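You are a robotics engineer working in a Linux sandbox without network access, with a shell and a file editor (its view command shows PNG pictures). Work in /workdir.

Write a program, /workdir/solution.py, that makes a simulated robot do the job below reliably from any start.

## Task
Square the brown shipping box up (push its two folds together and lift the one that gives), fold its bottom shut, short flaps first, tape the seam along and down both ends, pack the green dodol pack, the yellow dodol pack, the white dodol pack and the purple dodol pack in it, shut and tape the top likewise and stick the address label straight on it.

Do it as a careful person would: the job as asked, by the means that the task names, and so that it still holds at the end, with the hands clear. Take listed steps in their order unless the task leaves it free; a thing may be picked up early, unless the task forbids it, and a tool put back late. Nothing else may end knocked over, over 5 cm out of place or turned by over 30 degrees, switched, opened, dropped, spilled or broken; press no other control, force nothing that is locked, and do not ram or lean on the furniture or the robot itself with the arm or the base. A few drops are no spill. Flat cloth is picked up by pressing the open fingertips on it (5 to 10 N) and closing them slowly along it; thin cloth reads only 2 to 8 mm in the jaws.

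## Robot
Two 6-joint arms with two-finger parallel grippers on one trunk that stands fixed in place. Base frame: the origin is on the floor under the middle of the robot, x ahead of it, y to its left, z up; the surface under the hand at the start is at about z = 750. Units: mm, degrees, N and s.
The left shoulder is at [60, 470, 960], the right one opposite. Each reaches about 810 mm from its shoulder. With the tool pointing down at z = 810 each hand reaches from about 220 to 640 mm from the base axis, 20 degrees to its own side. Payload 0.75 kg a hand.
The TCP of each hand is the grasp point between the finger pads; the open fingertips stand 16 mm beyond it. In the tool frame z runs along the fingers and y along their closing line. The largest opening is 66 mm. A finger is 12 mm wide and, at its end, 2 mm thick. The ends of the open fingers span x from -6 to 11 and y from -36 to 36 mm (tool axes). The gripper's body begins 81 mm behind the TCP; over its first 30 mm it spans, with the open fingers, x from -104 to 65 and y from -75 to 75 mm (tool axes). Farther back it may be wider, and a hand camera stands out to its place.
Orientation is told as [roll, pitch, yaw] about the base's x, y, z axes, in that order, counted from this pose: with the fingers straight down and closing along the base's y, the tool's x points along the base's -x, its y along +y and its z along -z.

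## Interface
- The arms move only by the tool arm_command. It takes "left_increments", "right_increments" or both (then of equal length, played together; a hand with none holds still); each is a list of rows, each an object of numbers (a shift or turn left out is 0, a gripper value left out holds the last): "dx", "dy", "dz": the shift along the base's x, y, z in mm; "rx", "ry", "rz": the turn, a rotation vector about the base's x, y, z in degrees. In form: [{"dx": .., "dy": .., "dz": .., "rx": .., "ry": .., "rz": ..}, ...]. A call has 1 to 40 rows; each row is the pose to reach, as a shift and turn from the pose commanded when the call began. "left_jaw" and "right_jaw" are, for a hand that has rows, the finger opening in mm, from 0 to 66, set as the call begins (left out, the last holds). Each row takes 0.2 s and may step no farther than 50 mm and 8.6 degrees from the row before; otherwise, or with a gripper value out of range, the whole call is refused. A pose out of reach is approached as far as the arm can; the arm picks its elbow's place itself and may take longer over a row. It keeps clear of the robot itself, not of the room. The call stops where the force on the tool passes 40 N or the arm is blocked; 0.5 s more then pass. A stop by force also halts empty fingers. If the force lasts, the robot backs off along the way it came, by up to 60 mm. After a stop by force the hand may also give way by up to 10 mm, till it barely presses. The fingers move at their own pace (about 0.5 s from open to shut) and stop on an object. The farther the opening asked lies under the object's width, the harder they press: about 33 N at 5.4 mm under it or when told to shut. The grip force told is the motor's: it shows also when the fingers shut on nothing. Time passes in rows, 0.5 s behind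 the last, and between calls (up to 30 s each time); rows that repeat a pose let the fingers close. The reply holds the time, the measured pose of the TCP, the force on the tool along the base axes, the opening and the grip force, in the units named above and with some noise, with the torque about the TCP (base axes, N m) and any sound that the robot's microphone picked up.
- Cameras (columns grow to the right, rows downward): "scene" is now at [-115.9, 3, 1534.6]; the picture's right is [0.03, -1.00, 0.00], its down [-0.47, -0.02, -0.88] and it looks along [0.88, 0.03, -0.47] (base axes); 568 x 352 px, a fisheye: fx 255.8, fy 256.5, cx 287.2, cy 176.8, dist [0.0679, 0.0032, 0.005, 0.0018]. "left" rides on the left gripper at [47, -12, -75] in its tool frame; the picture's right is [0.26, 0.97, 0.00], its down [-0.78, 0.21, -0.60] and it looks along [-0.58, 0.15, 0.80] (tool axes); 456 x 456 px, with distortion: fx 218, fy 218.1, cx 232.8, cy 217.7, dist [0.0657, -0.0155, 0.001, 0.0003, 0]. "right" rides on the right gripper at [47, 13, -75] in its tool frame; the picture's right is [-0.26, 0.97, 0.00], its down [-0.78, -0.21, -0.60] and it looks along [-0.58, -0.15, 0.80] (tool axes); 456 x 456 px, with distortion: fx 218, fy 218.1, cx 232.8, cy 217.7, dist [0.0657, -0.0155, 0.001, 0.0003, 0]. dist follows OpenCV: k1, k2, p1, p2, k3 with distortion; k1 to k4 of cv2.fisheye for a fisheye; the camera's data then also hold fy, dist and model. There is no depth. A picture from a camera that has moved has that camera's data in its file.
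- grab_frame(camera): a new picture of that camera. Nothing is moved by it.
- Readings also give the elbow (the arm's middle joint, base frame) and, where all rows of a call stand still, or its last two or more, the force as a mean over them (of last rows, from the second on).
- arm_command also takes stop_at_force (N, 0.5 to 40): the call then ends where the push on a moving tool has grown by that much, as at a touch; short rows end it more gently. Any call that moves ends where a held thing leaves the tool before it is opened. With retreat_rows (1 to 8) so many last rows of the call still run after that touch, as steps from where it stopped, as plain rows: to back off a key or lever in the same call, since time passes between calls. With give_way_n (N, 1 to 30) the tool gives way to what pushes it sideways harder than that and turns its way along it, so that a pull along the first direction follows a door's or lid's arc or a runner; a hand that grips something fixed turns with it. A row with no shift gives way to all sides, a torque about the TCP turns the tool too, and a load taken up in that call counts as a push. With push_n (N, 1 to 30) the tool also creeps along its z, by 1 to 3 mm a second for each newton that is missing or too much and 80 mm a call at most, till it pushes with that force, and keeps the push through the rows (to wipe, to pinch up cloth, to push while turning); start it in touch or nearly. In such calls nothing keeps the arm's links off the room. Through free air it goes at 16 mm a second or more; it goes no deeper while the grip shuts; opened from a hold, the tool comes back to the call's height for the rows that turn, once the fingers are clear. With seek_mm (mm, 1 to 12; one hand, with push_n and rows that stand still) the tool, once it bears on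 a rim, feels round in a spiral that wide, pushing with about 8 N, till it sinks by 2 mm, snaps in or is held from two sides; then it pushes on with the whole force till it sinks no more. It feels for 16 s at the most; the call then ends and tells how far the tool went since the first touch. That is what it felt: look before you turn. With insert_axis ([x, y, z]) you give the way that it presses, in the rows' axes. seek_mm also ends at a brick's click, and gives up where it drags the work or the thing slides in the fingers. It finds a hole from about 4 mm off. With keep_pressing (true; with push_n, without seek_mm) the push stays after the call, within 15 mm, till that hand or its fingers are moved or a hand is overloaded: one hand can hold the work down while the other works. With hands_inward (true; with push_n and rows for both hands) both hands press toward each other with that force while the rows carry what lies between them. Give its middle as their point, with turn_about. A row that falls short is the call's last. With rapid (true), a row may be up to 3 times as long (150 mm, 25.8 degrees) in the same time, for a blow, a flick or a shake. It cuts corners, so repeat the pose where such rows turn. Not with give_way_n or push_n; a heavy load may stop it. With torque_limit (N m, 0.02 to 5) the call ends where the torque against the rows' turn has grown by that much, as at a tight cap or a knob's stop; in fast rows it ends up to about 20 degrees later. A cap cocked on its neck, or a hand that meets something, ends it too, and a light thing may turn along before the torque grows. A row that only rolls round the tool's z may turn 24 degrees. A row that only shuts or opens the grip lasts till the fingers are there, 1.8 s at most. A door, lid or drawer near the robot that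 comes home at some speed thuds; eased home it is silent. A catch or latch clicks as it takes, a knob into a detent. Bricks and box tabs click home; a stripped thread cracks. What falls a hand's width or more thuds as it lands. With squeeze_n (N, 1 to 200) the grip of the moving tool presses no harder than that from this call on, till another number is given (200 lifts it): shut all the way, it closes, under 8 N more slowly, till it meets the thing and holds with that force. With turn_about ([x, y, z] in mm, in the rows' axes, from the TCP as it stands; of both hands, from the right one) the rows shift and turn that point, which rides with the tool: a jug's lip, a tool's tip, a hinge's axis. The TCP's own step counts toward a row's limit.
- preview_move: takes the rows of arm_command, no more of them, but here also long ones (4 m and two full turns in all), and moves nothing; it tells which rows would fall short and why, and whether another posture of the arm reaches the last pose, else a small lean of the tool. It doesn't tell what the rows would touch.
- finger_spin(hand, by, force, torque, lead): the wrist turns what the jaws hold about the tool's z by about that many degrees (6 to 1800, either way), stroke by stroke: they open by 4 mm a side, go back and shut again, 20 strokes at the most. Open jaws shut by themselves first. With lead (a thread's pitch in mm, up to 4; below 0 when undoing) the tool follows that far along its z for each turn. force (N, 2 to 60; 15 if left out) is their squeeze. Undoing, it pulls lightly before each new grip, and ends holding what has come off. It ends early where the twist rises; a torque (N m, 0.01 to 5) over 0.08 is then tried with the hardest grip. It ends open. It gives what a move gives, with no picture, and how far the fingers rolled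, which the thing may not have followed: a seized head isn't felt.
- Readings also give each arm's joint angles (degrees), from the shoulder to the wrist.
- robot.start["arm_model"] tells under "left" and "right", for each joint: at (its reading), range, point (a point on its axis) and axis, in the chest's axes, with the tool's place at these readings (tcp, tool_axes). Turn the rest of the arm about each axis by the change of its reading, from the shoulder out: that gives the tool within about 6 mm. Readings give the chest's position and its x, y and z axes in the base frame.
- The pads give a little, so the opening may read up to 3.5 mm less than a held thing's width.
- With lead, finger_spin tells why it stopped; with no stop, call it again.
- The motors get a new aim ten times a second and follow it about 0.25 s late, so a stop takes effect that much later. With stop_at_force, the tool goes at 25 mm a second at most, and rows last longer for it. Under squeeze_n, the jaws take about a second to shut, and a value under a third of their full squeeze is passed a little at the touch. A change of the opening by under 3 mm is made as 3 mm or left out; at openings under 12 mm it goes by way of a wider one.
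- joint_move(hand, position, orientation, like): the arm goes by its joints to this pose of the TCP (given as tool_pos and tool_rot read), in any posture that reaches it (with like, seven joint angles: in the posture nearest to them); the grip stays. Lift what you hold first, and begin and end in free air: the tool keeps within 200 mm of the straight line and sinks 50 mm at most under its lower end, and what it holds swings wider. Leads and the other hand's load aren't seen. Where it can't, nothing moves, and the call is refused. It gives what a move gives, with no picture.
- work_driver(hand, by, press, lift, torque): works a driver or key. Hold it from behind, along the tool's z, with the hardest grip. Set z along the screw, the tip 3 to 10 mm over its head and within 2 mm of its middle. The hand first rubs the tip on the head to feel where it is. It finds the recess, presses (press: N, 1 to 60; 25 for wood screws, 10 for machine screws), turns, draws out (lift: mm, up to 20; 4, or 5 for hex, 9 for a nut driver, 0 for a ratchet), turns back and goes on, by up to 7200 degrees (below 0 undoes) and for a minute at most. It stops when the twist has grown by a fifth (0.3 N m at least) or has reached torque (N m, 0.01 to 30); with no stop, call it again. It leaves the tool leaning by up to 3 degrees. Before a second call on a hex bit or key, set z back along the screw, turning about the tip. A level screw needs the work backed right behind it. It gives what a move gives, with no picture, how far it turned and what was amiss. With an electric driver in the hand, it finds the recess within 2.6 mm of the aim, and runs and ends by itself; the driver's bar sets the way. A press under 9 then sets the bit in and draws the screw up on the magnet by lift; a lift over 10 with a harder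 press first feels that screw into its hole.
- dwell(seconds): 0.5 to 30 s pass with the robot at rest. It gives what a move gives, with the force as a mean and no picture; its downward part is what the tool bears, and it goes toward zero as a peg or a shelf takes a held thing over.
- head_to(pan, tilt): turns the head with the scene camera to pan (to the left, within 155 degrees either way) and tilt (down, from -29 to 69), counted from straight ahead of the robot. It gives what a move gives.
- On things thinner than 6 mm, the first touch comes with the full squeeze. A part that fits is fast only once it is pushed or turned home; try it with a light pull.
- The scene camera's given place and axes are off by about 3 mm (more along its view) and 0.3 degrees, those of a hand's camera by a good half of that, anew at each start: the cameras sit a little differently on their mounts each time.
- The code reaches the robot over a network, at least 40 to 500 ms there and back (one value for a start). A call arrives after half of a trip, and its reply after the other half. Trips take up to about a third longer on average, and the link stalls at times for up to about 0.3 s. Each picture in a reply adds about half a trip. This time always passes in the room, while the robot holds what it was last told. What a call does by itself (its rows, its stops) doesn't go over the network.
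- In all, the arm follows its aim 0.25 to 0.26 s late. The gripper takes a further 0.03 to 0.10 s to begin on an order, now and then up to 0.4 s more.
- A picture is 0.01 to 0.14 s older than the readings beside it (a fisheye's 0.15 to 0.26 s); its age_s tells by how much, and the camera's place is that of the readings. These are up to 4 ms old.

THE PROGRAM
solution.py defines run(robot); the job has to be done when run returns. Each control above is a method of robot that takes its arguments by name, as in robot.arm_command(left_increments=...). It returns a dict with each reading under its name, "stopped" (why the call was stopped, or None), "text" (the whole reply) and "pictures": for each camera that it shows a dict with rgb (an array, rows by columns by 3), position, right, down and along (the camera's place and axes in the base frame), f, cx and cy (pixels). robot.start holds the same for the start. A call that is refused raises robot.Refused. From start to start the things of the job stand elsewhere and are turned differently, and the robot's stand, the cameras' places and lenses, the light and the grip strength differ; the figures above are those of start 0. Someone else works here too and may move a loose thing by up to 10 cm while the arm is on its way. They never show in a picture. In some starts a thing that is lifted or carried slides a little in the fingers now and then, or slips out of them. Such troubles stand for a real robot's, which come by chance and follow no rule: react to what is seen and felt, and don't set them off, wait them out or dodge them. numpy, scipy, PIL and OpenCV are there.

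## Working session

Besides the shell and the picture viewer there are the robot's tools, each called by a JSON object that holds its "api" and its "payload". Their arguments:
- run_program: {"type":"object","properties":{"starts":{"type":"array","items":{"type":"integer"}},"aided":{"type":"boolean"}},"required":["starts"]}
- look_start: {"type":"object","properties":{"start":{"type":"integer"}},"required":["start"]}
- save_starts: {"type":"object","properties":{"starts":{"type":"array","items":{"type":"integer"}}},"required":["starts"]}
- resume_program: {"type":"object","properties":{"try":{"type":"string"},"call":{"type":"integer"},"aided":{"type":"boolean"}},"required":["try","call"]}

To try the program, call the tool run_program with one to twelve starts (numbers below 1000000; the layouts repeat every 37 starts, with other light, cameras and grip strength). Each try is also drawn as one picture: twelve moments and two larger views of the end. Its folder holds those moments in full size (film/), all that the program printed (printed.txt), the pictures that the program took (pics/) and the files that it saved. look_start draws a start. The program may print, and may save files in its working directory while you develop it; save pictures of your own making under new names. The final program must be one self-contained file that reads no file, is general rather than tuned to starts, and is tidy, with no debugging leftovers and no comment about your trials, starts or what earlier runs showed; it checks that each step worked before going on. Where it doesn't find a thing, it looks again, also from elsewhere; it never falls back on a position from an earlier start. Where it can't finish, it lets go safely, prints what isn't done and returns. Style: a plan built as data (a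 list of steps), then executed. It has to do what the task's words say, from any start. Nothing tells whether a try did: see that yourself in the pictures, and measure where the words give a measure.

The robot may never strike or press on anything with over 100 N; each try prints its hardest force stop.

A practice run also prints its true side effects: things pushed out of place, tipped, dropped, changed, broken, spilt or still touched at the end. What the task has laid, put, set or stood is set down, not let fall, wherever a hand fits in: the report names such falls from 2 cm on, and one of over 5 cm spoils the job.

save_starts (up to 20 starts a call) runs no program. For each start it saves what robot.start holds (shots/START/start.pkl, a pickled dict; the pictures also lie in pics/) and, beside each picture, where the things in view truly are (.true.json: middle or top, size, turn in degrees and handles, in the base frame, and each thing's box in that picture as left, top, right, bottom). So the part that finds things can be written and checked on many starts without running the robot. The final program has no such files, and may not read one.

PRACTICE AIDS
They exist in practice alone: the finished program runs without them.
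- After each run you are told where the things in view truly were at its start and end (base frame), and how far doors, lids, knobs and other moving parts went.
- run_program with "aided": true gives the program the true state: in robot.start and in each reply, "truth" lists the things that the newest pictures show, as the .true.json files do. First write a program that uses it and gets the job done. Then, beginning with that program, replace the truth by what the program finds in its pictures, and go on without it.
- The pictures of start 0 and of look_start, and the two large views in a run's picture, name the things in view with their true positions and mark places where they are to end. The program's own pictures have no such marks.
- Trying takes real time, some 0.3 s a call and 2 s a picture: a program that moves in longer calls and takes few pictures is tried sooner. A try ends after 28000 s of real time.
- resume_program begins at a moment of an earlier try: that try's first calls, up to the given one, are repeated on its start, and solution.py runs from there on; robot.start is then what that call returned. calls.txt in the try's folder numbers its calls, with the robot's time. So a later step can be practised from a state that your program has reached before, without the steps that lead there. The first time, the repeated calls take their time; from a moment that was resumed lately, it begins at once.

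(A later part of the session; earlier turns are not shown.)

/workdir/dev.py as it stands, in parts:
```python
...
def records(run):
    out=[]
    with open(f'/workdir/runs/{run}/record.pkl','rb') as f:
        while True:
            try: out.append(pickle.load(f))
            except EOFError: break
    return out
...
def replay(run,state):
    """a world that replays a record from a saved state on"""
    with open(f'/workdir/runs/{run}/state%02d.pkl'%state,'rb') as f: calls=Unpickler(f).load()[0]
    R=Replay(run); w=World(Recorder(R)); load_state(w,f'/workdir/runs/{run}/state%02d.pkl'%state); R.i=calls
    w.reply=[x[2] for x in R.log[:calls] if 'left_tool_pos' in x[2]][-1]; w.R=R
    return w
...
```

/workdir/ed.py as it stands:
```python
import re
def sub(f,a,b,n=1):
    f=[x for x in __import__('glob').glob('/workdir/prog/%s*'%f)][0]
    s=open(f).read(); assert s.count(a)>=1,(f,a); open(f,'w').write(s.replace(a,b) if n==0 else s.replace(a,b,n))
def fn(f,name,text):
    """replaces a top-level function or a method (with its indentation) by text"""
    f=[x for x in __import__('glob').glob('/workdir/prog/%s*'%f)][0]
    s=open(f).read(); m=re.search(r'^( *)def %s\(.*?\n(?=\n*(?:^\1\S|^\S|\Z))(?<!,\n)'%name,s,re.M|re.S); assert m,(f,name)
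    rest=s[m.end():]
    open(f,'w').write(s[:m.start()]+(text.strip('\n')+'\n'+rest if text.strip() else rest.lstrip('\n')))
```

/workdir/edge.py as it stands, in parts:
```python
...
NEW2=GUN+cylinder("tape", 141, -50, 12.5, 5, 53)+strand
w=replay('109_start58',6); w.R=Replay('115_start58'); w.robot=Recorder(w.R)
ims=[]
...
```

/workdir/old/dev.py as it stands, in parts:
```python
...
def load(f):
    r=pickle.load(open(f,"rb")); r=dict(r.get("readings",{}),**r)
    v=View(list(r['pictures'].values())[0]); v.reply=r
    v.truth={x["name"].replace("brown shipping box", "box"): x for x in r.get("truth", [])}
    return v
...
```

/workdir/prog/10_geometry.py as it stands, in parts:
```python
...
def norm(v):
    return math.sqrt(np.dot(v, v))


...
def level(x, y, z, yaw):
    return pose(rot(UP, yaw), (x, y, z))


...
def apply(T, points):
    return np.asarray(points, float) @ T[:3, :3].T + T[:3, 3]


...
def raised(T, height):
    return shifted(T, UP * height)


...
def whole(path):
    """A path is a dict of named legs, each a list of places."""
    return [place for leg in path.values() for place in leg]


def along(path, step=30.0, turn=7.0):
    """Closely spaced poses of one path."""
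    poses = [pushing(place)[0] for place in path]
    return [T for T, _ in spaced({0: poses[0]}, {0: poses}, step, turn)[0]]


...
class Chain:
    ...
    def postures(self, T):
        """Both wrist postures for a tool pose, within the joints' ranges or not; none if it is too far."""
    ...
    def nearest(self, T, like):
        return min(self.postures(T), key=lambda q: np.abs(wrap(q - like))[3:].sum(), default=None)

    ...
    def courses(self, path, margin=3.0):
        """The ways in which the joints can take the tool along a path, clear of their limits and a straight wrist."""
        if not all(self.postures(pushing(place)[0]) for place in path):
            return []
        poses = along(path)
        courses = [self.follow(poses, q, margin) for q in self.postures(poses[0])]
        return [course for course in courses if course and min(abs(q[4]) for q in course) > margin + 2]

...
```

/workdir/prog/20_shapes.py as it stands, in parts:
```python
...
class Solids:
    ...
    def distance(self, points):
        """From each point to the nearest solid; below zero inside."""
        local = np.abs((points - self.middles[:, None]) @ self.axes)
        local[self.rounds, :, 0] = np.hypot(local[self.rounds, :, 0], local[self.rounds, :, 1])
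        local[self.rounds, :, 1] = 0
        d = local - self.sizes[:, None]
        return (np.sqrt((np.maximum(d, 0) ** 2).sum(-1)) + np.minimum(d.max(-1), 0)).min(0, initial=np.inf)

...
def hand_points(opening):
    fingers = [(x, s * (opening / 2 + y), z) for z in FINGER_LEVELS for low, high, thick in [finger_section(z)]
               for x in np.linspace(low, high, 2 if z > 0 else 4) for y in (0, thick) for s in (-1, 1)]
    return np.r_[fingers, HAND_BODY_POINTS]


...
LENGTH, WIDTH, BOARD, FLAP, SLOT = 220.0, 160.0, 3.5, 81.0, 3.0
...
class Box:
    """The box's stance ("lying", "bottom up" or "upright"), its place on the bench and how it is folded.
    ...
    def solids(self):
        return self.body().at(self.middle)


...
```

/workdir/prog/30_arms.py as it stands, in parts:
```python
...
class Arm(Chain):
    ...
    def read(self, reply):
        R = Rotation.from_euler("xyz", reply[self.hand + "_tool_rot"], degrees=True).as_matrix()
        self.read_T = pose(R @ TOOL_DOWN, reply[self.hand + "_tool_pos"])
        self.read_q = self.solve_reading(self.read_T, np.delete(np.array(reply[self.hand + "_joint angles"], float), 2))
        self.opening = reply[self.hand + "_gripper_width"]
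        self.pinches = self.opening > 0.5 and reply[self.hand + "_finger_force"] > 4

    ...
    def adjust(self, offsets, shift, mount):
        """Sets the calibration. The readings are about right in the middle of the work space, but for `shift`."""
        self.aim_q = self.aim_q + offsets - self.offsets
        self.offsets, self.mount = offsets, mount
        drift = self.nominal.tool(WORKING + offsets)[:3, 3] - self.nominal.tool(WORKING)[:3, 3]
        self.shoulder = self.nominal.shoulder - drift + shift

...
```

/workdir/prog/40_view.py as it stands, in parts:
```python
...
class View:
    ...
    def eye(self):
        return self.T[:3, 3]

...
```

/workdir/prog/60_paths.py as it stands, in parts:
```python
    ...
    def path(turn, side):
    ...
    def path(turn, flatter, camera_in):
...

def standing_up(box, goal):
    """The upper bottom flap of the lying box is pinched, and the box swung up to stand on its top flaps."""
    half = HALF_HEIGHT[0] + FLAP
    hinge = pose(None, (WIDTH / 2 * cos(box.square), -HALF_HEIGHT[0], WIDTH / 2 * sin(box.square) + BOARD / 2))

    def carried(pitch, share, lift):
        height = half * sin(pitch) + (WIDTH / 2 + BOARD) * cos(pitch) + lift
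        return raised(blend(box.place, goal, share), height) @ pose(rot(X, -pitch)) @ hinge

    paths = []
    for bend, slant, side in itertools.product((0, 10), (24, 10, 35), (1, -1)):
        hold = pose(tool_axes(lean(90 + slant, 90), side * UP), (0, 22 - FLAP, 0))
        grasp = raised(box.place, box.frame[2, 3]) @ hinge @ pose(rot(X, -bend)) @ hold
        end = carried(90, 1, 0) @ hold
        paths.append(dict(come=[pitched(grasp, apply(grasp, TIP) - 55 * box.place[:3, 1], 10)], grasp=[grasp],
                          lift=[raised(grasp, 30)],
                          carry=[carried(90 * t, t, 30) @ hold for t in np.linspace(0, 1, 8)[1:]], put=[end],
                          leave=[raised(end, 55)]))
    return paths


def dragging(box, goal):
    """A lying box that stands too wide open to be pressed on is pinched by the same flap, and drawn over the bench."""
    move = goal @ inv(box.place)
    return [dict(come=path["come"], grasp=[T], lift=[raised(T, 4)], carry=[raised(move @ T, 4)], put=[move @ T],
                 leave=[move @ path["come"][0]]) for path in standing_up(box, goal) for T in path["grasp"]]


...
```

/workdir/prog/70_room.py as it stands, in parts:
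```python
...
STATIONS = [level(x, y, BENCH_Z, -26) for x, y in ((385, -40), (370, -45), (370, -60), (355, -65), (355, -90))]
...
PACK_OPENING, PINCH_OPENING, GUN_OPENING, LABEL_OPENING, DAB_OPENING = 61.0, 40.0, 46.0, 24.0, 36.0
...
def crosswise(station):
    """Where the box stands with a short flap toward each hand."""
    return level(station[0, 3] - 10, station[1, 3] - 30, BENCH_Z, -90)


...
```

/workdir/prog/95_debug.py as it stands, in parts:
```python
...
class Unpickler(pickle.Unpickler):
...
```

View /workdir/runs/117_start67/film.png

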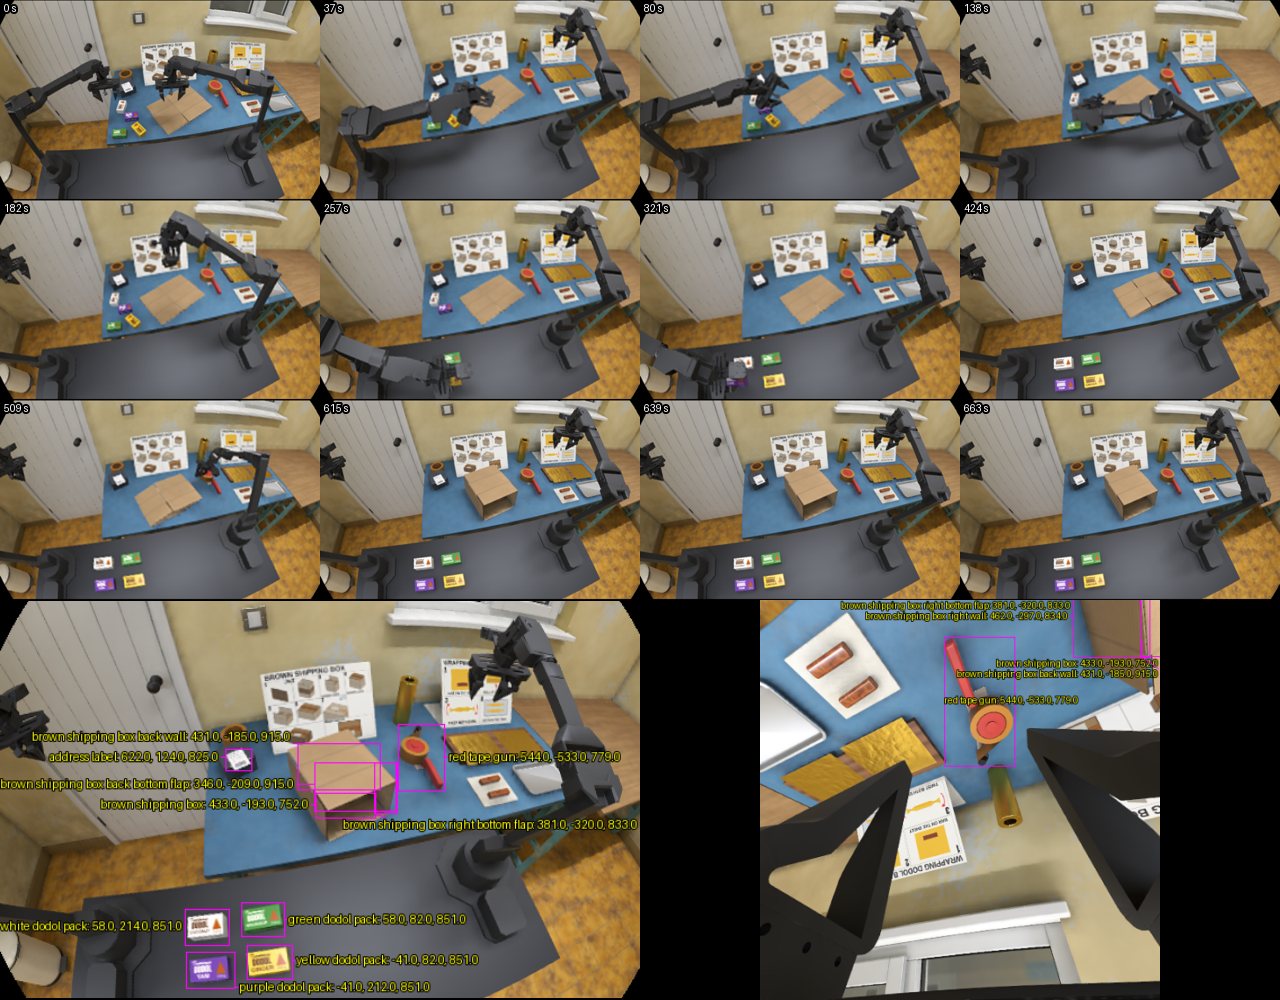

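```bash
cd /workdir && cat > su.py <<'E'
from dev import *
import sys
w=replay('109_start58',6); a=w['right']; w.places={}
a.adjust(np.zeros(6),np.zeros(3),np.eye(4))
goal=crosswise(STATIONS[0])
box=Box('lying',level(433,-193,750,-74),92.9)
for k in (0,4,10):
    p=standing_up(box,goal)[k]; P=along(whole(p)); q=a.postures(P[0])[0]; print(k)
    Q=[]
    for T in P:
        q=a.nearest(T,q); Q.append(q)
    print(np.array(Q)[::4].round().astype(int).tolist())
for yaw in (-65,-74,-82,-90,-100,-112):
    print(yaw)
    for x in (375,405,435,465):
        s=''
        for y in range(40,-301,-20):
            box=Box('lying',level(x,y,750,yaw),90)
            n=sum(bool(a.courses(whole(p))) for p in standing_up(box,goal)); s+='%x'%n if n else '.'
        print('  ',x,s)
E
python3 su.py
```

```text
0
[[59, 7, 167, -160, 74, -92], [49, -1, 155, -168, 59, -92], [51, -12, 127, -66, 12, 177], [46, 3, 94, 0, 44, 124], [40, 26, 62, 15, 72, 126], [39, 33, 48, 19, 84, 130]]
4
[[42, 7, 168, 171, 74, -89], [37, 0, 155, 165, 61, -80], [43, -13, 129, 98, 6, 9], [41, 1, 99, 21, 37, 103], [37, 22, 72, 28, 62, 116], [36, 27, 61, 29, 71, 121]]
10
[[42, -9, 165, 168, 49, -79], [37, -5, 154, 163, 51, -75], [43, -13, 129, 98, 6, 9], [41, 1, 99, 21, 37, 103], [37, 22, 72, 28, 62, 116], [36, 27, 61, 29, 71, 121]]
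-65
   375 22222222........24
   405 22222.......464444
   435 222........4444444
   465 2........444444444
-74
   375 42222222222221....
   405 222222222222......
   435 2222222222.....464
   465 22222222......4844
-82
   375 4444444222222221..
   405 4444422222222221..
   435 4442222222222222..
   465 44222222222222....
-90
   375 444444444444422222
   405 444444444442222222
   435 444444444222222222
   465 444444422222222222
-100
   375 444444444444444444
   405 444444444444444444
   435 444444444444444222
   465 444444444444442222
-112
   375 444444444444444444
   405 444444444444444444
   435 444444444444444444
   465 444444444444444444
```

```bash
cd /workdir && python3 - <<'E'
from ed import *
sub('60','''    """The upper bottom flap of the lying box is pinched, and the box swung up to stand on its top flaps."""''',
'''    """The upper bottom flap of the lying box is pinched, and the box swung up to stand on its top flaps.

    Where the wrist would go straight on the way, the box is brought to its goal sooner than it swings up.
    """''')
sub('60','for bend, slant, side in itertools.product((0, 10), (24, 10, 35), (1, -1)):','for haste, bend, slant, side in itertools.product((1, 3.5), (0, 10), (24, 10, 35), (1, -1)):')
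sub('60','carry=[carried(90 * t, t, 30) @ hold for t in np.linspace(0, 1, 8)[1:]], put=[end],\n                          leave=[raised(end, 55)]))','carry=[carried(90 * t, min(haste * t, 1), 30) @ hold for t in np.linspace(0, 1, 8)[1:]],\n                          put=[end], leave=[raised(end, 55)]))')
E
sed -i '/^for k in (0,4,10)/,/print(np.array/d; s/s+=.%x.%n if n/s+="%x"%min(n,15) if n/' su.py; python3 su.py
```

```text
-65
   375 644444442.......24
   405 4444422.....464444
   435 44422......4444444
   465 422......444444444
-74
   375 86666666654442....
   405 6666666444442.....
   435 66666444442....464
   465 6654444422....4844
-82
   375 8888888666666642..
   405 8888866666665442..
   435 8886666666644444..
   465 886666666444441...
-90
   375 888888888888866644
   405 888888888886666654
   435 888888888666666444
   465 888888866666664444
-100
   375 888888888888888888
   405 888888888888888888
   435 888888888888888666
   465 888888888888886666
-112
   375 888888888888888888
   405 888888888888888888
   435 888888888888888888
   465 888888888888888888
```

```bash
cd /workdir && cat > su2.py <<'E'
from dev import *
import inspect
w=replay('109_start58',6); a=w['right']; w.places={}
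a.adjust(np.zeros(6),np.zeros(3),np.eye(4))
src=open('prog/60_paths.py').read(); i=src.index('def standing_up'); src=src[i:src.index('def dragging')]
def variant(opts):
    g=dict(globals()); exec(src.replace('itertools.product((1, 3.5), (0, 10), (24, 10, 35), (1, -1))',opts),g); return g['standing_up']
goal=crosswise(STATIONS[0])
V={'17':'itertools.product((1,),(0,10),(17,),(1,-1))','45':'itertools.product((1,),(0,10),(45,),(1,-1))','17h':'itertools.product((3.5,),(0,10),(17,),(1,-1))','45h':'itertools.product((3.5,),(0,10),(45,),(1,-1))'}
F={k:variant(v) for k,v in V.items()}
print(list(F))
for yaw in (-65,-74,-82):
    print(yaw)
    for x in (375,405,435,465):
        s=''
        for f in F.values():
            for y in range(0,-301,-25):
                n=sum(bool(a.courses(whole(p))) for p in f(Box('lying',level(x,y,750,yaw),90),goal)); s+='%x'%n if n else '.'
            s+='  '
        print('  ',x,s)
E
python3 su2.py
```

```text
['17', '45', '17h', '45h']
-65
   375 222222221....  .444444444444  222222221....  .............  
   405 2222222......  4444444444444  2222222......  .............  
   435 222222.......  4444444444444  222222.......  .............  
   465 22222......44  4444444444444  22222........  .............  
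-74
   375 2222222222...  ......242....  2222222222...  .............  
   405 22222222221..  .....34444444  22222222221..  .............  
   435 2222222222...  ....444444444  2222222222...  .............  
   465 222222222....  ..44444444444  222222222....  .............  
-82
   375 222222222222.  .............  222222222222.  .............  
   405 222222222222.  ........242..  222222222222.  .............  
   435 2222222222221  .......244444  2222222222221  .............  
   465 222222222222.  ......2444444  222222222222.  .............  
```

```bash
cd /workdir && cp old/prog116/60_paths.py prog/60_paths.py && sed -n '/^def hand_solids/,/^class Box/p' prog/20_shapes.py | head -50 && cat > su3.py <<'E'
from dev import *
w=replay('109_start58',6); a=w['right']; w.places={}
a.adjust(np.zeros(6),np.zeros(3),np.eye(4))
src=open('prog/60_paths.py').read(); i=src.index('def standing_up'); src=src[i:src.index('def dragging')]
def variant(sl,shift=0):
    g=dict(globals()); exec(src.replace('(24, 10, 35)',sl).replace('(0, 22 - FLAP, 0)','(%s, 22 - FLAP, 0)'%shift),g); return g['standing_up']
goal=crosswise(STATIONS[0]); box=Box('lying',level(435,-200,750,-74),90)
P=hand_points(PINCH_OPENING); P=P[P[:,2]<-45]
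for sl in (24,35,42,45):
  for sh in (0,20,-20):
    print(sl,sh,[round(float(box.solids().distance(apply(p['grasp'][0],P)).min())) for p in variant('(%d,)'%sl,sh)(box,goal)],end=' ')
  print()
f=variant('(24,17,10,35,42)')
for yaw in (-60,-65,-70,-74,-78,-82,-86):
    s=''
    for x in (375,405,435,465):
        for y in range(0,-301,-25):
            n=sum(bool(a.courses(whole(p))) for p in f(Box('lying',level(x,y,750,yaw),90),goal)); s+='%x'%min(n,15) if n else '.'
        s+='  '
    print(yaw,s)
E
python3 su3.py
```

```text
def hand_solids(opening):
    solids = HAND_BODY
    for outer, inner in zip(FINGER_LEVELS, FINGER_LEVELS[1:]):
        low, high, thick = finger_section(inner)
        solids = (solids + block("robot", (low, opening / 2, inner), (high, opening / 2 + thick, outer))
                  + block("robot", (low, -opening / 2 - thick, inner), (high, -opening / 2, outer)))
    return solids


# The box: four walls and eight flaps. Standing, its x runs along the seam, away from the robot.
LENGTH, WIDTH, BOARD, FLAP, SLOT = 220.0, 160.0, 3.5, 81.0, 3.0
RIGHT, NEAR, LEFT, FAR = range(4)
HALF_HEIGHT, OUTWARD = vec(48, 44, 48, 44), np.array([-Y, -X, Y, X])
OPEN, SHUT = np.zeros(4), np.full(4, 90.0)


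def box_solids(square, lower, upper):
    """The box about its middle. `square` is 90 once it is squared up; a flap is at 0 in line with its wall."""
    across, outward = vec(-cos(square), sin(square), 0), vec(sin(square), cos(square), 0)
    normal = np.array([-Y, -outward, Y, outward])
    middle = np.array([-across * WIDTH, -X * LENGTH, across * WIDTH, X * LENGTH]) / 2 + normal * BOARD / 2
    lengthwise, up = np.array([X, across, X, across]), np.tile(UP, (4, 1))
    half, thin = vec(LENGTH, WIDTH, LENGTH, WIDTH) / 2, np.full(4, BOARD / 2)
    middles, axes, sizes = [middle], [np.stack([lengthwise, up, normal], -1)], [np.c_[half, HALF_HEIGHT, thin]]
    for flaps, sign in ((lower, -1), (upper, 1)):
        t = np.radians(flaps)[:, None]
        out, face = sign * up * np.cos(t) - normal * np.sin(t), normal * np.cos(t) + sign * up * np.sin(t)
        middles.append(middle + sign * up * HALF_HEIGHT[:, None] + out * FLAP / 2 + (face - normal) * BOARD / 2)
        axes.append(np.stack([lengthwise, out, face], -1))
        sizes.append(np.c_[half - SLOT, np.full(4, FLAP / 2), thin])
    return Solids(np.concatenate(middles), np.concatenate(axes), np.concatenate(sizes), ["card"] * 12)


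class Box:
24 0 [17, 15, 17, 16] 24 20 [24, 15, 17, 16] 24 -20 [10, 15, 11, 16] 
35 0 [3, 5, 4, 5] 35 20 [13, 0, 8, 3] 35 -20 [-2, 5, -2, 5] 
42 0 [1, 5, 1, 3] 42 20 [5, 0, 4, 0] 42 -20 [-2, 5, -2, 3] 
45 0 [-2, 5, -1, 2] 45 20 [3, 1, 4, 1] 45 -20 [-2, 5, -1, 2] 
-60 4666664888888  666664888888c  666448888888c  6548c8888cccc  
-65 4444866654468  444666648a888  4666664888888  666664c8888cc  
-70 444444484...4  4444486665668  4444666648ca8  4426666488888  
-74 4444444463...  4444444866544  4444448666488  4444466664888  
-78 64888444442..  44444444485..  4444444486656  444444466668c  
-82 666648844442.  664884444462.  6444444444865  4444444446664  
-86 6666664844442  6666648444442  6664844444484  6644444444866  
```

```bash
cd /workdir && grep -n -B8 -A8 "dwell" runs/117_start71/calls.txt | awk -F'[:-]' '{print $2}' | awk '$1>130 && $1<185' | tr '\n' ';'; echo; grep -B6 -A6 joint_move runs/117_start68/calls.txt | awk '$1>125 && $1<165' | tr '\n' ';'; echo; head -40 runs/117_start72/calls.txt | tr '\n' ';'
```

```text
148 421.0 s arm_command;149 426.4 s arm_command;150 426.6 s grab_frame;151 426.9 s grab_frame;152 427.1 s grab_frame;153 429.3 s arm_command;154 432.2 s arm_command;155 437.5 s arm_command;156 446.1 s dwell;157 450.6 s arm_command;158 459.3 s arm_command;159 460.3 s arm_command;160 465.2 s arm_command;161 465.4 s grab_frame;162 475.4 s arm_command;163 477.3 s arm_command;164 482.8 s arm_command;165 482.9 s grab_frame;166 483.2 s grab_frame;167 483.5 s grab_frame;168 485.6 s arm_command;169 487.7 s arm_command;170 493.1 s arm_command;171 496.4 s arm_command;172 527.0 s dwell;173 531.9 s arm_command;174 534.4 s arm_command;175 543.1 s arm_command;176 544.3 s arm_command;177 549.4 s arm_command;178 549.5 s grab_frame;179 553.5 s arm_command;180 562.2 s arm_command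;
126 358.0 s arm_command;127 358.1 s grab_frame;128 358.3 s grab_frame;129 358.4 s grab_frame;130 360.4 s arm_command;131 363.3 s arm_command;132 364.1 s joint_move;133 364.9 s joint_move;134 365.7 s joint_move;135 366.4 s joint_move;136 375.1 s arm_command;137 377.0 s arm_command;138 383.8 s arm_command;139 383.9 s grab_frame;140 394.6 s arm_command;141 401.4 s arm_command;
1 1.3 s head_to;2 2.4 s joint_move;3 6.3 s arm_command;4 7.4 s joint_move;5 14.9 s arm_command;6 15.2 s grab_frame;7 23.8 s grab_frame;8 32.4 s arm_command;9 32.8 s grab_frame;10 39.4 s arm_command;11 41.0 s dwell;12 42.7 s dwell;13 43.8 s joint_move;14 44.8 s joint_move;15 45.9 s joint_move;16 54.8 s arm_command;17 57.2 s arm_command;18 57.6 s grab_frame;19 66.2 s arm_command;20 66.5 s grab_frame;21 73.3 s arm_command;22 74.9 s dwell;23 76.5 s dwell;24 76.8 s grab_frame;25 84.3 s arm_command;26 84.7 s grab_frame;27 92.6 s arm_command;28 92.9 s grab_frame;29 102.1 s arm_command;30 103.9 s arm_command;31 104.2 s grab_frame;32 113.4 s arm_command;33 117.0 s arm_command;34 117.3 s grab_frame;35 125.0 s arm_command;36 125.3 s grab_frame;37 131.7 s arm_command;38 132.0 s grab_frame;39 141.1 s arm_command;40 150.2 s arm_command;
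```

```bash
cd /workdir && cat > fs.py <<'E'
from dev import *
import os
for d in sorted(glob.glob('runs/10[49]*')):
    run=os.path.basename(d)
    if not os.path.exists(d+'/state04.pkl'): continue
    log=records(run)
    with open(d+'/state03.pkl','rb') as f: a=Unpickler(f).load()[0]
    with open(d+'/state04.pkl','rb') as f: b=Unpickler(f).load()[0]
    for i in range(a,b):
        if log[i][0]=='dwell' and log[i][1]['seconds']==30:
            print(run,i,[ '%.0f/%.0f'%(norm(log[k][2]['left_wrist_force']),norm(log[k][2]['right_wrist_force'])) for k in (i-2,i-1,i,i+1) if 'left_wrist_force' in log[k][2]], [k for k in range(a,b) if log[k][2].get('stopped')]); break
E
python3 fs.py
```

```text
104_start43 182 ['22/11', '32/12', '14/12', '15/6'] []
104_start45 174 ['7/18', '20/17', '11/10', '12/12'] []
104_start46 145 ['23/12', '33/10', '12/9', '18/8'] []
104_start47 159 ['13/13', '18/9', '8/7', '19/8'] []
104_start48 147 ['22/11', '10/11', '11/9', '18/6'] []
104_start49 155 ['16/12', '28/11', '13/10', '13/12'] []
109_start51 227 ['21/11', '29/9', '12/7', '12/9'] [190]
109_start52 149 ['15/10', '29/12', '15/11', '12/5'] []
109_start53 178 ['16/12', '27/13', '14/11', '12/5'] [134]
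109_start54 154 ['15/13', '26/10', '14/8', '9/7'] []
109_start55 167 ['19/9', '30/12', '12/10', '14/6'] []
109_start56 160 ['7/17', '22/19', '10/9', '11/7'] []
109_start57 148 ['7/14', '14/13', '9/9', '5/13'] []
109_start58 152 ['6/14', '13/16', '8/10', '8/8'] []
109_start59 148 ['7/15', '17/12', '10/12', '11/7'] []
109_start60 152 ['15/8', '29/12', '16/12', '13/3'] []
109_start81 162 ['11/14', '22/12', '14/10', '11/10'] []
109_start87 161 ['17/17', '32/15', '13/8', '12/8'] []
```

```bash
cd /workdir && ls && cat final.sh && cat dryall.sh && wc -l prog/*
```

```text
__pycache__
at.py
bd.sh
dev.py
dry.py
dryall.sh
e.py
e1.py
e2.py
e3.py
e4.py
e5.py
ed.py
edge.py
exp
final.sh
fs.py
fs2.py
margin.py
mk.sh
mont.py
near.py
near2.py
nearstat.py
old
pics
prog
rips.py
roller.py
rollstat.py
rollstat2.py
rp.py
runs
shots
slips.py
solution.py
sq.py
src
start0
su.py
su2.py
su3.py
surv.py
t1.py
t10.py
t11.py
t12.py
t13.py
t14.py
t2.py
t3.py
t4.py
t5.py
t6.py
t7.py
t8.py
t9.py
tables.json
tables0.json
tr.py
ud.py
ud2.py
ud3.py
ud4.py
ud5.py
v
vt.py
vt2.py
#!/bin/bash
cd /workdir; cat prog/[0-8]*.py prog/90_*.py | python3 -c "
import sys; print(sys.stdin.read().rstrip())" > solution.py; python3 -m py_compile solution.py && wc -l solution.py
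#!/bin/bash
cd /workdir; export OMP_NUM_THREADS=1 OPENBLAS_NUM_THREADS=1
python3 dry.py $1 $(seq 0 2 36) > v/d0.txt 2>&1 & python3 dry.py $1 $(seq 1 2 35) > v/d1.txt 2>&1; wait; sort -n v/d0.txt v/d1.txt > v/dry.txt
    17 prog/00_head.py
   266 prog/10_geometry.py
   221 prog/20_shapes.py
   252 prog/30_arms.py
   317 prog/40_view.py
   305 prog/50_world.py
   485 prog/60_paths.py
   183 prog/70_room.py
   572 prog/80_steps.py
    46 prog/90_run.py
   120 prog/95_debug.py
    65 prog/96_devrun.py
  2849 total
```

```bash
cd /workdir && grep -n "def standing_up" -A48 prog/60_paths.py; grep -n "def lay_out" -A60 prog/80_steps.py; grep -n "def stand_up" -A50 prog/80_steps.py; grep -n "def calibration_postures" -A40 prog/50_world.py
```

```text
91:def standing_up(box, goal):
92-    """The upper bottom flap of the lying box is pinched, and the box swung up to stand on its top flaps."""
93-    half = HALF_HEIGHT[0] + FLAP
94-    hinge = pose(None, (WIDTH / 2 * cos(box.square), -HALF_HEIGHT[0], WIDTH / 2 * sin(box.square) + BOARD / 2))
95-
96-    def carried(pitch, share, lift):
97-        height = half * sin(pitch) + (WIDTH / 2 + BOARD) * cos(pitch) + lift
98-        return raised(blend(box.place, goal, share), height) @ pose(rot(X, -pitch)) @ hinge
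99-
100-    paths = []
101-    for bend, slant, side in itertools.product((0, 10), (24, 10, 35), (1, -1)):
102-        hold = pose(tool_axes(lean(90 + slant, 90), side * UP), (0, 22 - FLAP, 0))
103-        grasp = raised(box.place, box.frame[2, 3]) @ hinge @ pose(rot(X, -bend)) @ hold
104-        end = carried(90, 1, 0) @ hold
105-        paths.append(dict(come=[pitched(grasp, apply(grasp, TIP) - 55 * box.place[:3, 1], 10)], grasp=[grasp],
106-                          lift=[raised(grasp, 30)],
107-                          carry=[carried(90 * t, t, 30) @ hold for t in np.linspace(0, 1, 8)[1:]], put=[end],
108-                          leave=[raised(end, 55)]))
109-    return paths
110-
111-
112-def dragging(box, goal):
113-    """A lying box that stands too wide open to be pressed on is pinched by the same flap, and drawn over the bench."""
114-    move = goal @ inv(box.place)
115-    return [dict(come=path["come"], grasp=[T], lift=[raised(T, 4)], carry=[raised(move @ T, 4)], put=[move @ T],
116-                 leave=[move @ path["come"][0]]) for path in standing_up(box, goal) for T in path["grasp"]]
117-
118-
119-def on_flap(wall, angle, radius, sideways=0.0):
120-    """In the lid's frame: a point on the outside of an upper flap, and the direction that pushes the flap shut."""
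121-    out = OUTWARD[wall]
122-    hinge = out * (WIDTH, LENGTH)[wall % 2] / 2 + UP * (HALF_HEIGHT[wall] - HALF_HEIGHT[0] - BOARD)
123-    face = out * cos(angle) + UP * sin(angle)
124-    return hinge + radius * (UP * cos(angle) - out * sin(angle)) + BOARD * face + sideways * (X, Y)[wall % 2], -face
125-
126-
127-def turning(box, goal):
128-    """A long flap of the standing box is pinched, and the box lifted a little and set down anew."""
129-    paths = []
130-    for wall, slant, side, half_turn in itertools.product((RIGHT, LEFT), (0, 20, -20), (1, -1), (0, 180)):
131-        point, inward = on_flap(wall, box.flaps[wall], FLAP - 16)
132-        down = cross(X, inward) * np.sign(cross(inward, X)[2])
133-        grasp = box.lid @ pose(tool_axes(down * cos(slant) + X * sin(slant), side * inward), point + inward * BOARD / 2)
134-        hold, end = inv(box.place) @ grasp, goal @ pose(rot(UP, half_turn))
135-        if abs(wrap(yaw_of(end) - yaw_of(box.place))) < 120:
136-            paths.append(dict(come=[raised(grasp, 60)], grasp=[grasp], lift=[raised(grasp, 20)],
137-                              carry=[raised(blend(box.place, end, t) @ hold, 20) for t in (0.25, 0.5, 0.75, 1)],
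138-                              put=[end @ hold], leave=[raised(end @ hold, 55)]))
139-    return paths
122:def lay_out(world):
123-    """Brings the lying box to where it can be squared up; gives the shift that it needs meanwhile."""
124-    for spare in [world.caution] + [0] * 6:
125-        if (shift := squaring_shift(world, world.box, spare)) is not None:
126-            return shift
127-        goal = next_place(world)
128-        if world.box.square < AGAPE:
129-            slide_box(world, goal, sliders(world, world.box.place, goal))
130-        else:
131-            paths = world.reach("box", lambda _: dragging(world.box, goal), {"right": PINCH_OPENING})
132-            carry_box(world, paths, world.box.but(place=goal))
133-    raise Failed("the box does not stay where it is put")
134-
135-
136-def loosen(world):
137-    for openings in LOOSENING_OPENINGS:
138-        if world.box.square < LOOSE:
139-            lay_out(world)
140-            paths = world.reach("box", lambda hand: loosening(world.box, hand, openings[hand], world.attempt), openings)
141-            world.box_may_be = [world.box.but(square=square) for square in (25, 42, 2)]
142-            world.play(paths, "come")
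143-            world.play(paths, "push", step=4)
144-            if world["right"].opening > openings["right"] + 1.2:
145-                # The fold has got between the fingers, so the leading one is too high.
146-                world.play(paths, "off", step=8)
147-                continue
148-            world.play(paths, "lift", step=6)
149-            gave = norm(apply(world["left"].T, TIP) - apply(world["right"].T, TIP)) < LENGTH + WIDTH - 2
150-            world.wait(8 if gave else 1)
151-            world.play(paths, *(["leave"] if gave else ["lower", "off"]), step=8)
152-            world.rest(*SIDE)
153-            world.find_box(like=world.box_may_be)
154-    if world.box.square < LOOSE:
155-        raise Failed("neither fold gives")
156-
157-
158-def square_up(world):
159-    for seconds in (30, 60, 90):
160-        if world.box.square > SQUARE:
161-            return
162-        shift = lay_out(world)
163-        paths = world.reach("box", lambda hand: squaring(world.box, shift, hand), SQUARING_OPENINGS)
164-        place = world.box.place @ pose(None, -shift * X)
165-        world.box_may_be = [Box("lying", place, square) for square in (90, 72, 52, 28, 2)]
166-        world.play(paths, "come")
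167-        world.play(paths, "grip", step=5)
168-        world.play(paths, "lift", step=10)
169-        # A stop by force here means that the creases are at their end.
170-        with contextlib.suppress(Failed):
171-            world.play(paths, "overbend", step=8)
172-        world.wait(seconds)
173-        world.play(paths, "ease", step=10)
174-        world.play(paths, "leave", step=12)
175-        world.box = Box("lying", place)
176-        world.rest(*SIDE)
177-        world.find_box(like=world.box_may_be)
178-    if world.box.square <= SQUARE:
179-        raise Failed("the box does not stay square")
180-
181-
182-def stand_up(world):
182:def stand_up(world):
183-    goal = crosswise(world.station)
184-    if world.box.stance == "lying":
185-        paths = world.reach("box", lambda _: standing_up(world.box, goal), {"right": PINCH_OPENING})
186-        carry_box(world, paths, Box("bottom up", goal, 180 - world.box.square))
187-
188-
189-def fold_short_flaps(world):
190-    turn_box(world, crosswise(world.station))
191-    paths = world.reach("box", lambda hand: overbending(world.box, hand), dict.fromkeys(SIDE, OVERBENDING_OPENING))
192-    world.play(paths, "come")
193-    world.play(paths, "fold", step=8)
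194-    down = world.arrived(19)
195-    world.wait(25)
196-    world.play(paths, "leave", step=12)
197-    if not down:
198-        raise Failed("the short flaps do not go down")
199-    world.box.flaps[[NEAR, FAR]] = 92
200-    world.find_box(world.look("scene"))
201-
202-
203-def straddle(world, paths):
204-    """With both long flaps down under the two hands, the left one takes them over."""
205-    left, right = ({hand: paths[hand]} for hand in SIDE)
206-    if not world.arrived(18):
207-        raise Failed("the long flaps do not go down")
208-    world.box.flaps[:] = 90
209-    world.play(right, "hold", step=5, turn=3)
210-    world.wait(15)
211-    world["left"].tip = vec(11, 34, 16)
212-    world.play(left, "swing", step=4, turn=3)
213-    world["left"].tip = vec(11, 0, 16)
214-    world.play(left, "hold", step=4, turn=3)
215-    world.play(right, "leave", step=12)
216-
217-
218-def shut_long_flaps(world):
219-    if world.taped == world.box.stance:
220-        return
221-    if world.box.flaps[[LEFT, RIGHT]].max() < 20:
222-        turn_box(world, world.station)
223-    realign(world)
224-    paths = world.reach("box", lambda hand: shutting_long(world.box, hand), BOTH_OPEN)
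225-    world.box_may_be = world.box.sprung((LEFT, RIGHT), (90, 55, 25, 0))
226-    world.play(paths, "come")
227-    world.play(paths, "fold", step=8)
228-    straddle(world, paths)
229-
230-
231-def realign(world):
232-    """Slides the standing box back to its station, if it has strayed and the hands can get at it."""
244:def calibration_postures(world, arm, count):
245-    """Postures as unlike each other as can be from which a hand's camera sees the flat box."""
246-    rng, found, target = np.random.default_rng(1), [], world.box.place[:3, 3]
247-    obstacles, points = world.things() + world.room, hand_points(WIDE_OPEN)
248-    for _ in range(1500):
249-        eye = rng.uniform((200, -120, 950), (600, 420, 1200)) * (1, SIDE[arm.hand], 1)
250-        if 290 < norm(eye - target) < 600 and unit(eye - target)[2] > 0.5:
251-            found += [q for q in arm.postures(camera_pose(arm, eye, target, rng.uniform(-180, 180)))[:1]
252-                      if joint_margin(q) > 8 and q[4] > 20 and abs(q[3]) < 110
253-                      and arm.clearance([q], points, obstacles) > 55]
254-    chosen = found[:1]
255-    while 0 < len(chosen) < count:
256-        chosen.append(max(found, key=lambda q: min(norm((q - c) * (2, 2, 2, 1, 1.5, 0.5)) for c in chosen)))
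257-    return sorted(chosen, key=lambda q: q[5])
258-
259-
260-def fit_calibration(world, views):
261-    """Fits the arms' errors, the cameras' mounts and the things' places to the outlines in all pictures."""
262-    shapes = [world.box.shape()] + [world.shapes[name] for name in world.places]
263-    places = [world.box.place] + list(world.places.values())
264-    arm_spread = [1, 1, 1, 1.5, 1.5, 1.5] + [2.5] * 3 + [0.17, 0.17, 0.17, 1.7, 1.7, 3.5]
265-    spread = np.r_[0.3, 0.3, 0.3, 3, 3, 6, arm_spread * 2, [10, 10, 2] * len(places)]
266-
267-    def cameras(numbers):
268-        world.head_mount = small_move(numbers[:6])
269-        for arm, own in zip(world.arms.values(), numbers[6:36].reshape(2, -1)):
270-            arm.adjust(own[:6], own[6:9], small_move(own[9:]))
271-        for view in views:
272-            world.place_camera(view)
273-
274-    def moved(numbers):
275-        return [slid(place, own) for place, own in zip(places, numbers[36:].reshape(-1, 3))]
276-
277-    def model(numbers):
278-        return sum((shape.at(place) for shape, place in zip(shapes, moved(numbers))), NOTHING)
279-
280-    numbers, _ = fit_edges(views, lambda p: shapes[0].at(moved(p)[0]), np.zeros(39), spread[:39],
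281-                           world.things("box") + world.bench, (40, 20, 10, 5), cameras)
282-    numbers, counts = fit_edges(views, model, np.zeros(len(spread)), spread, world.bench, (6, 3, 1.5), cameras,
283-                                np.r_[numbers, np.tile(numbers[36:], len(places) - 1)])
284-    world.box.place, *others = moved(numbers)
```

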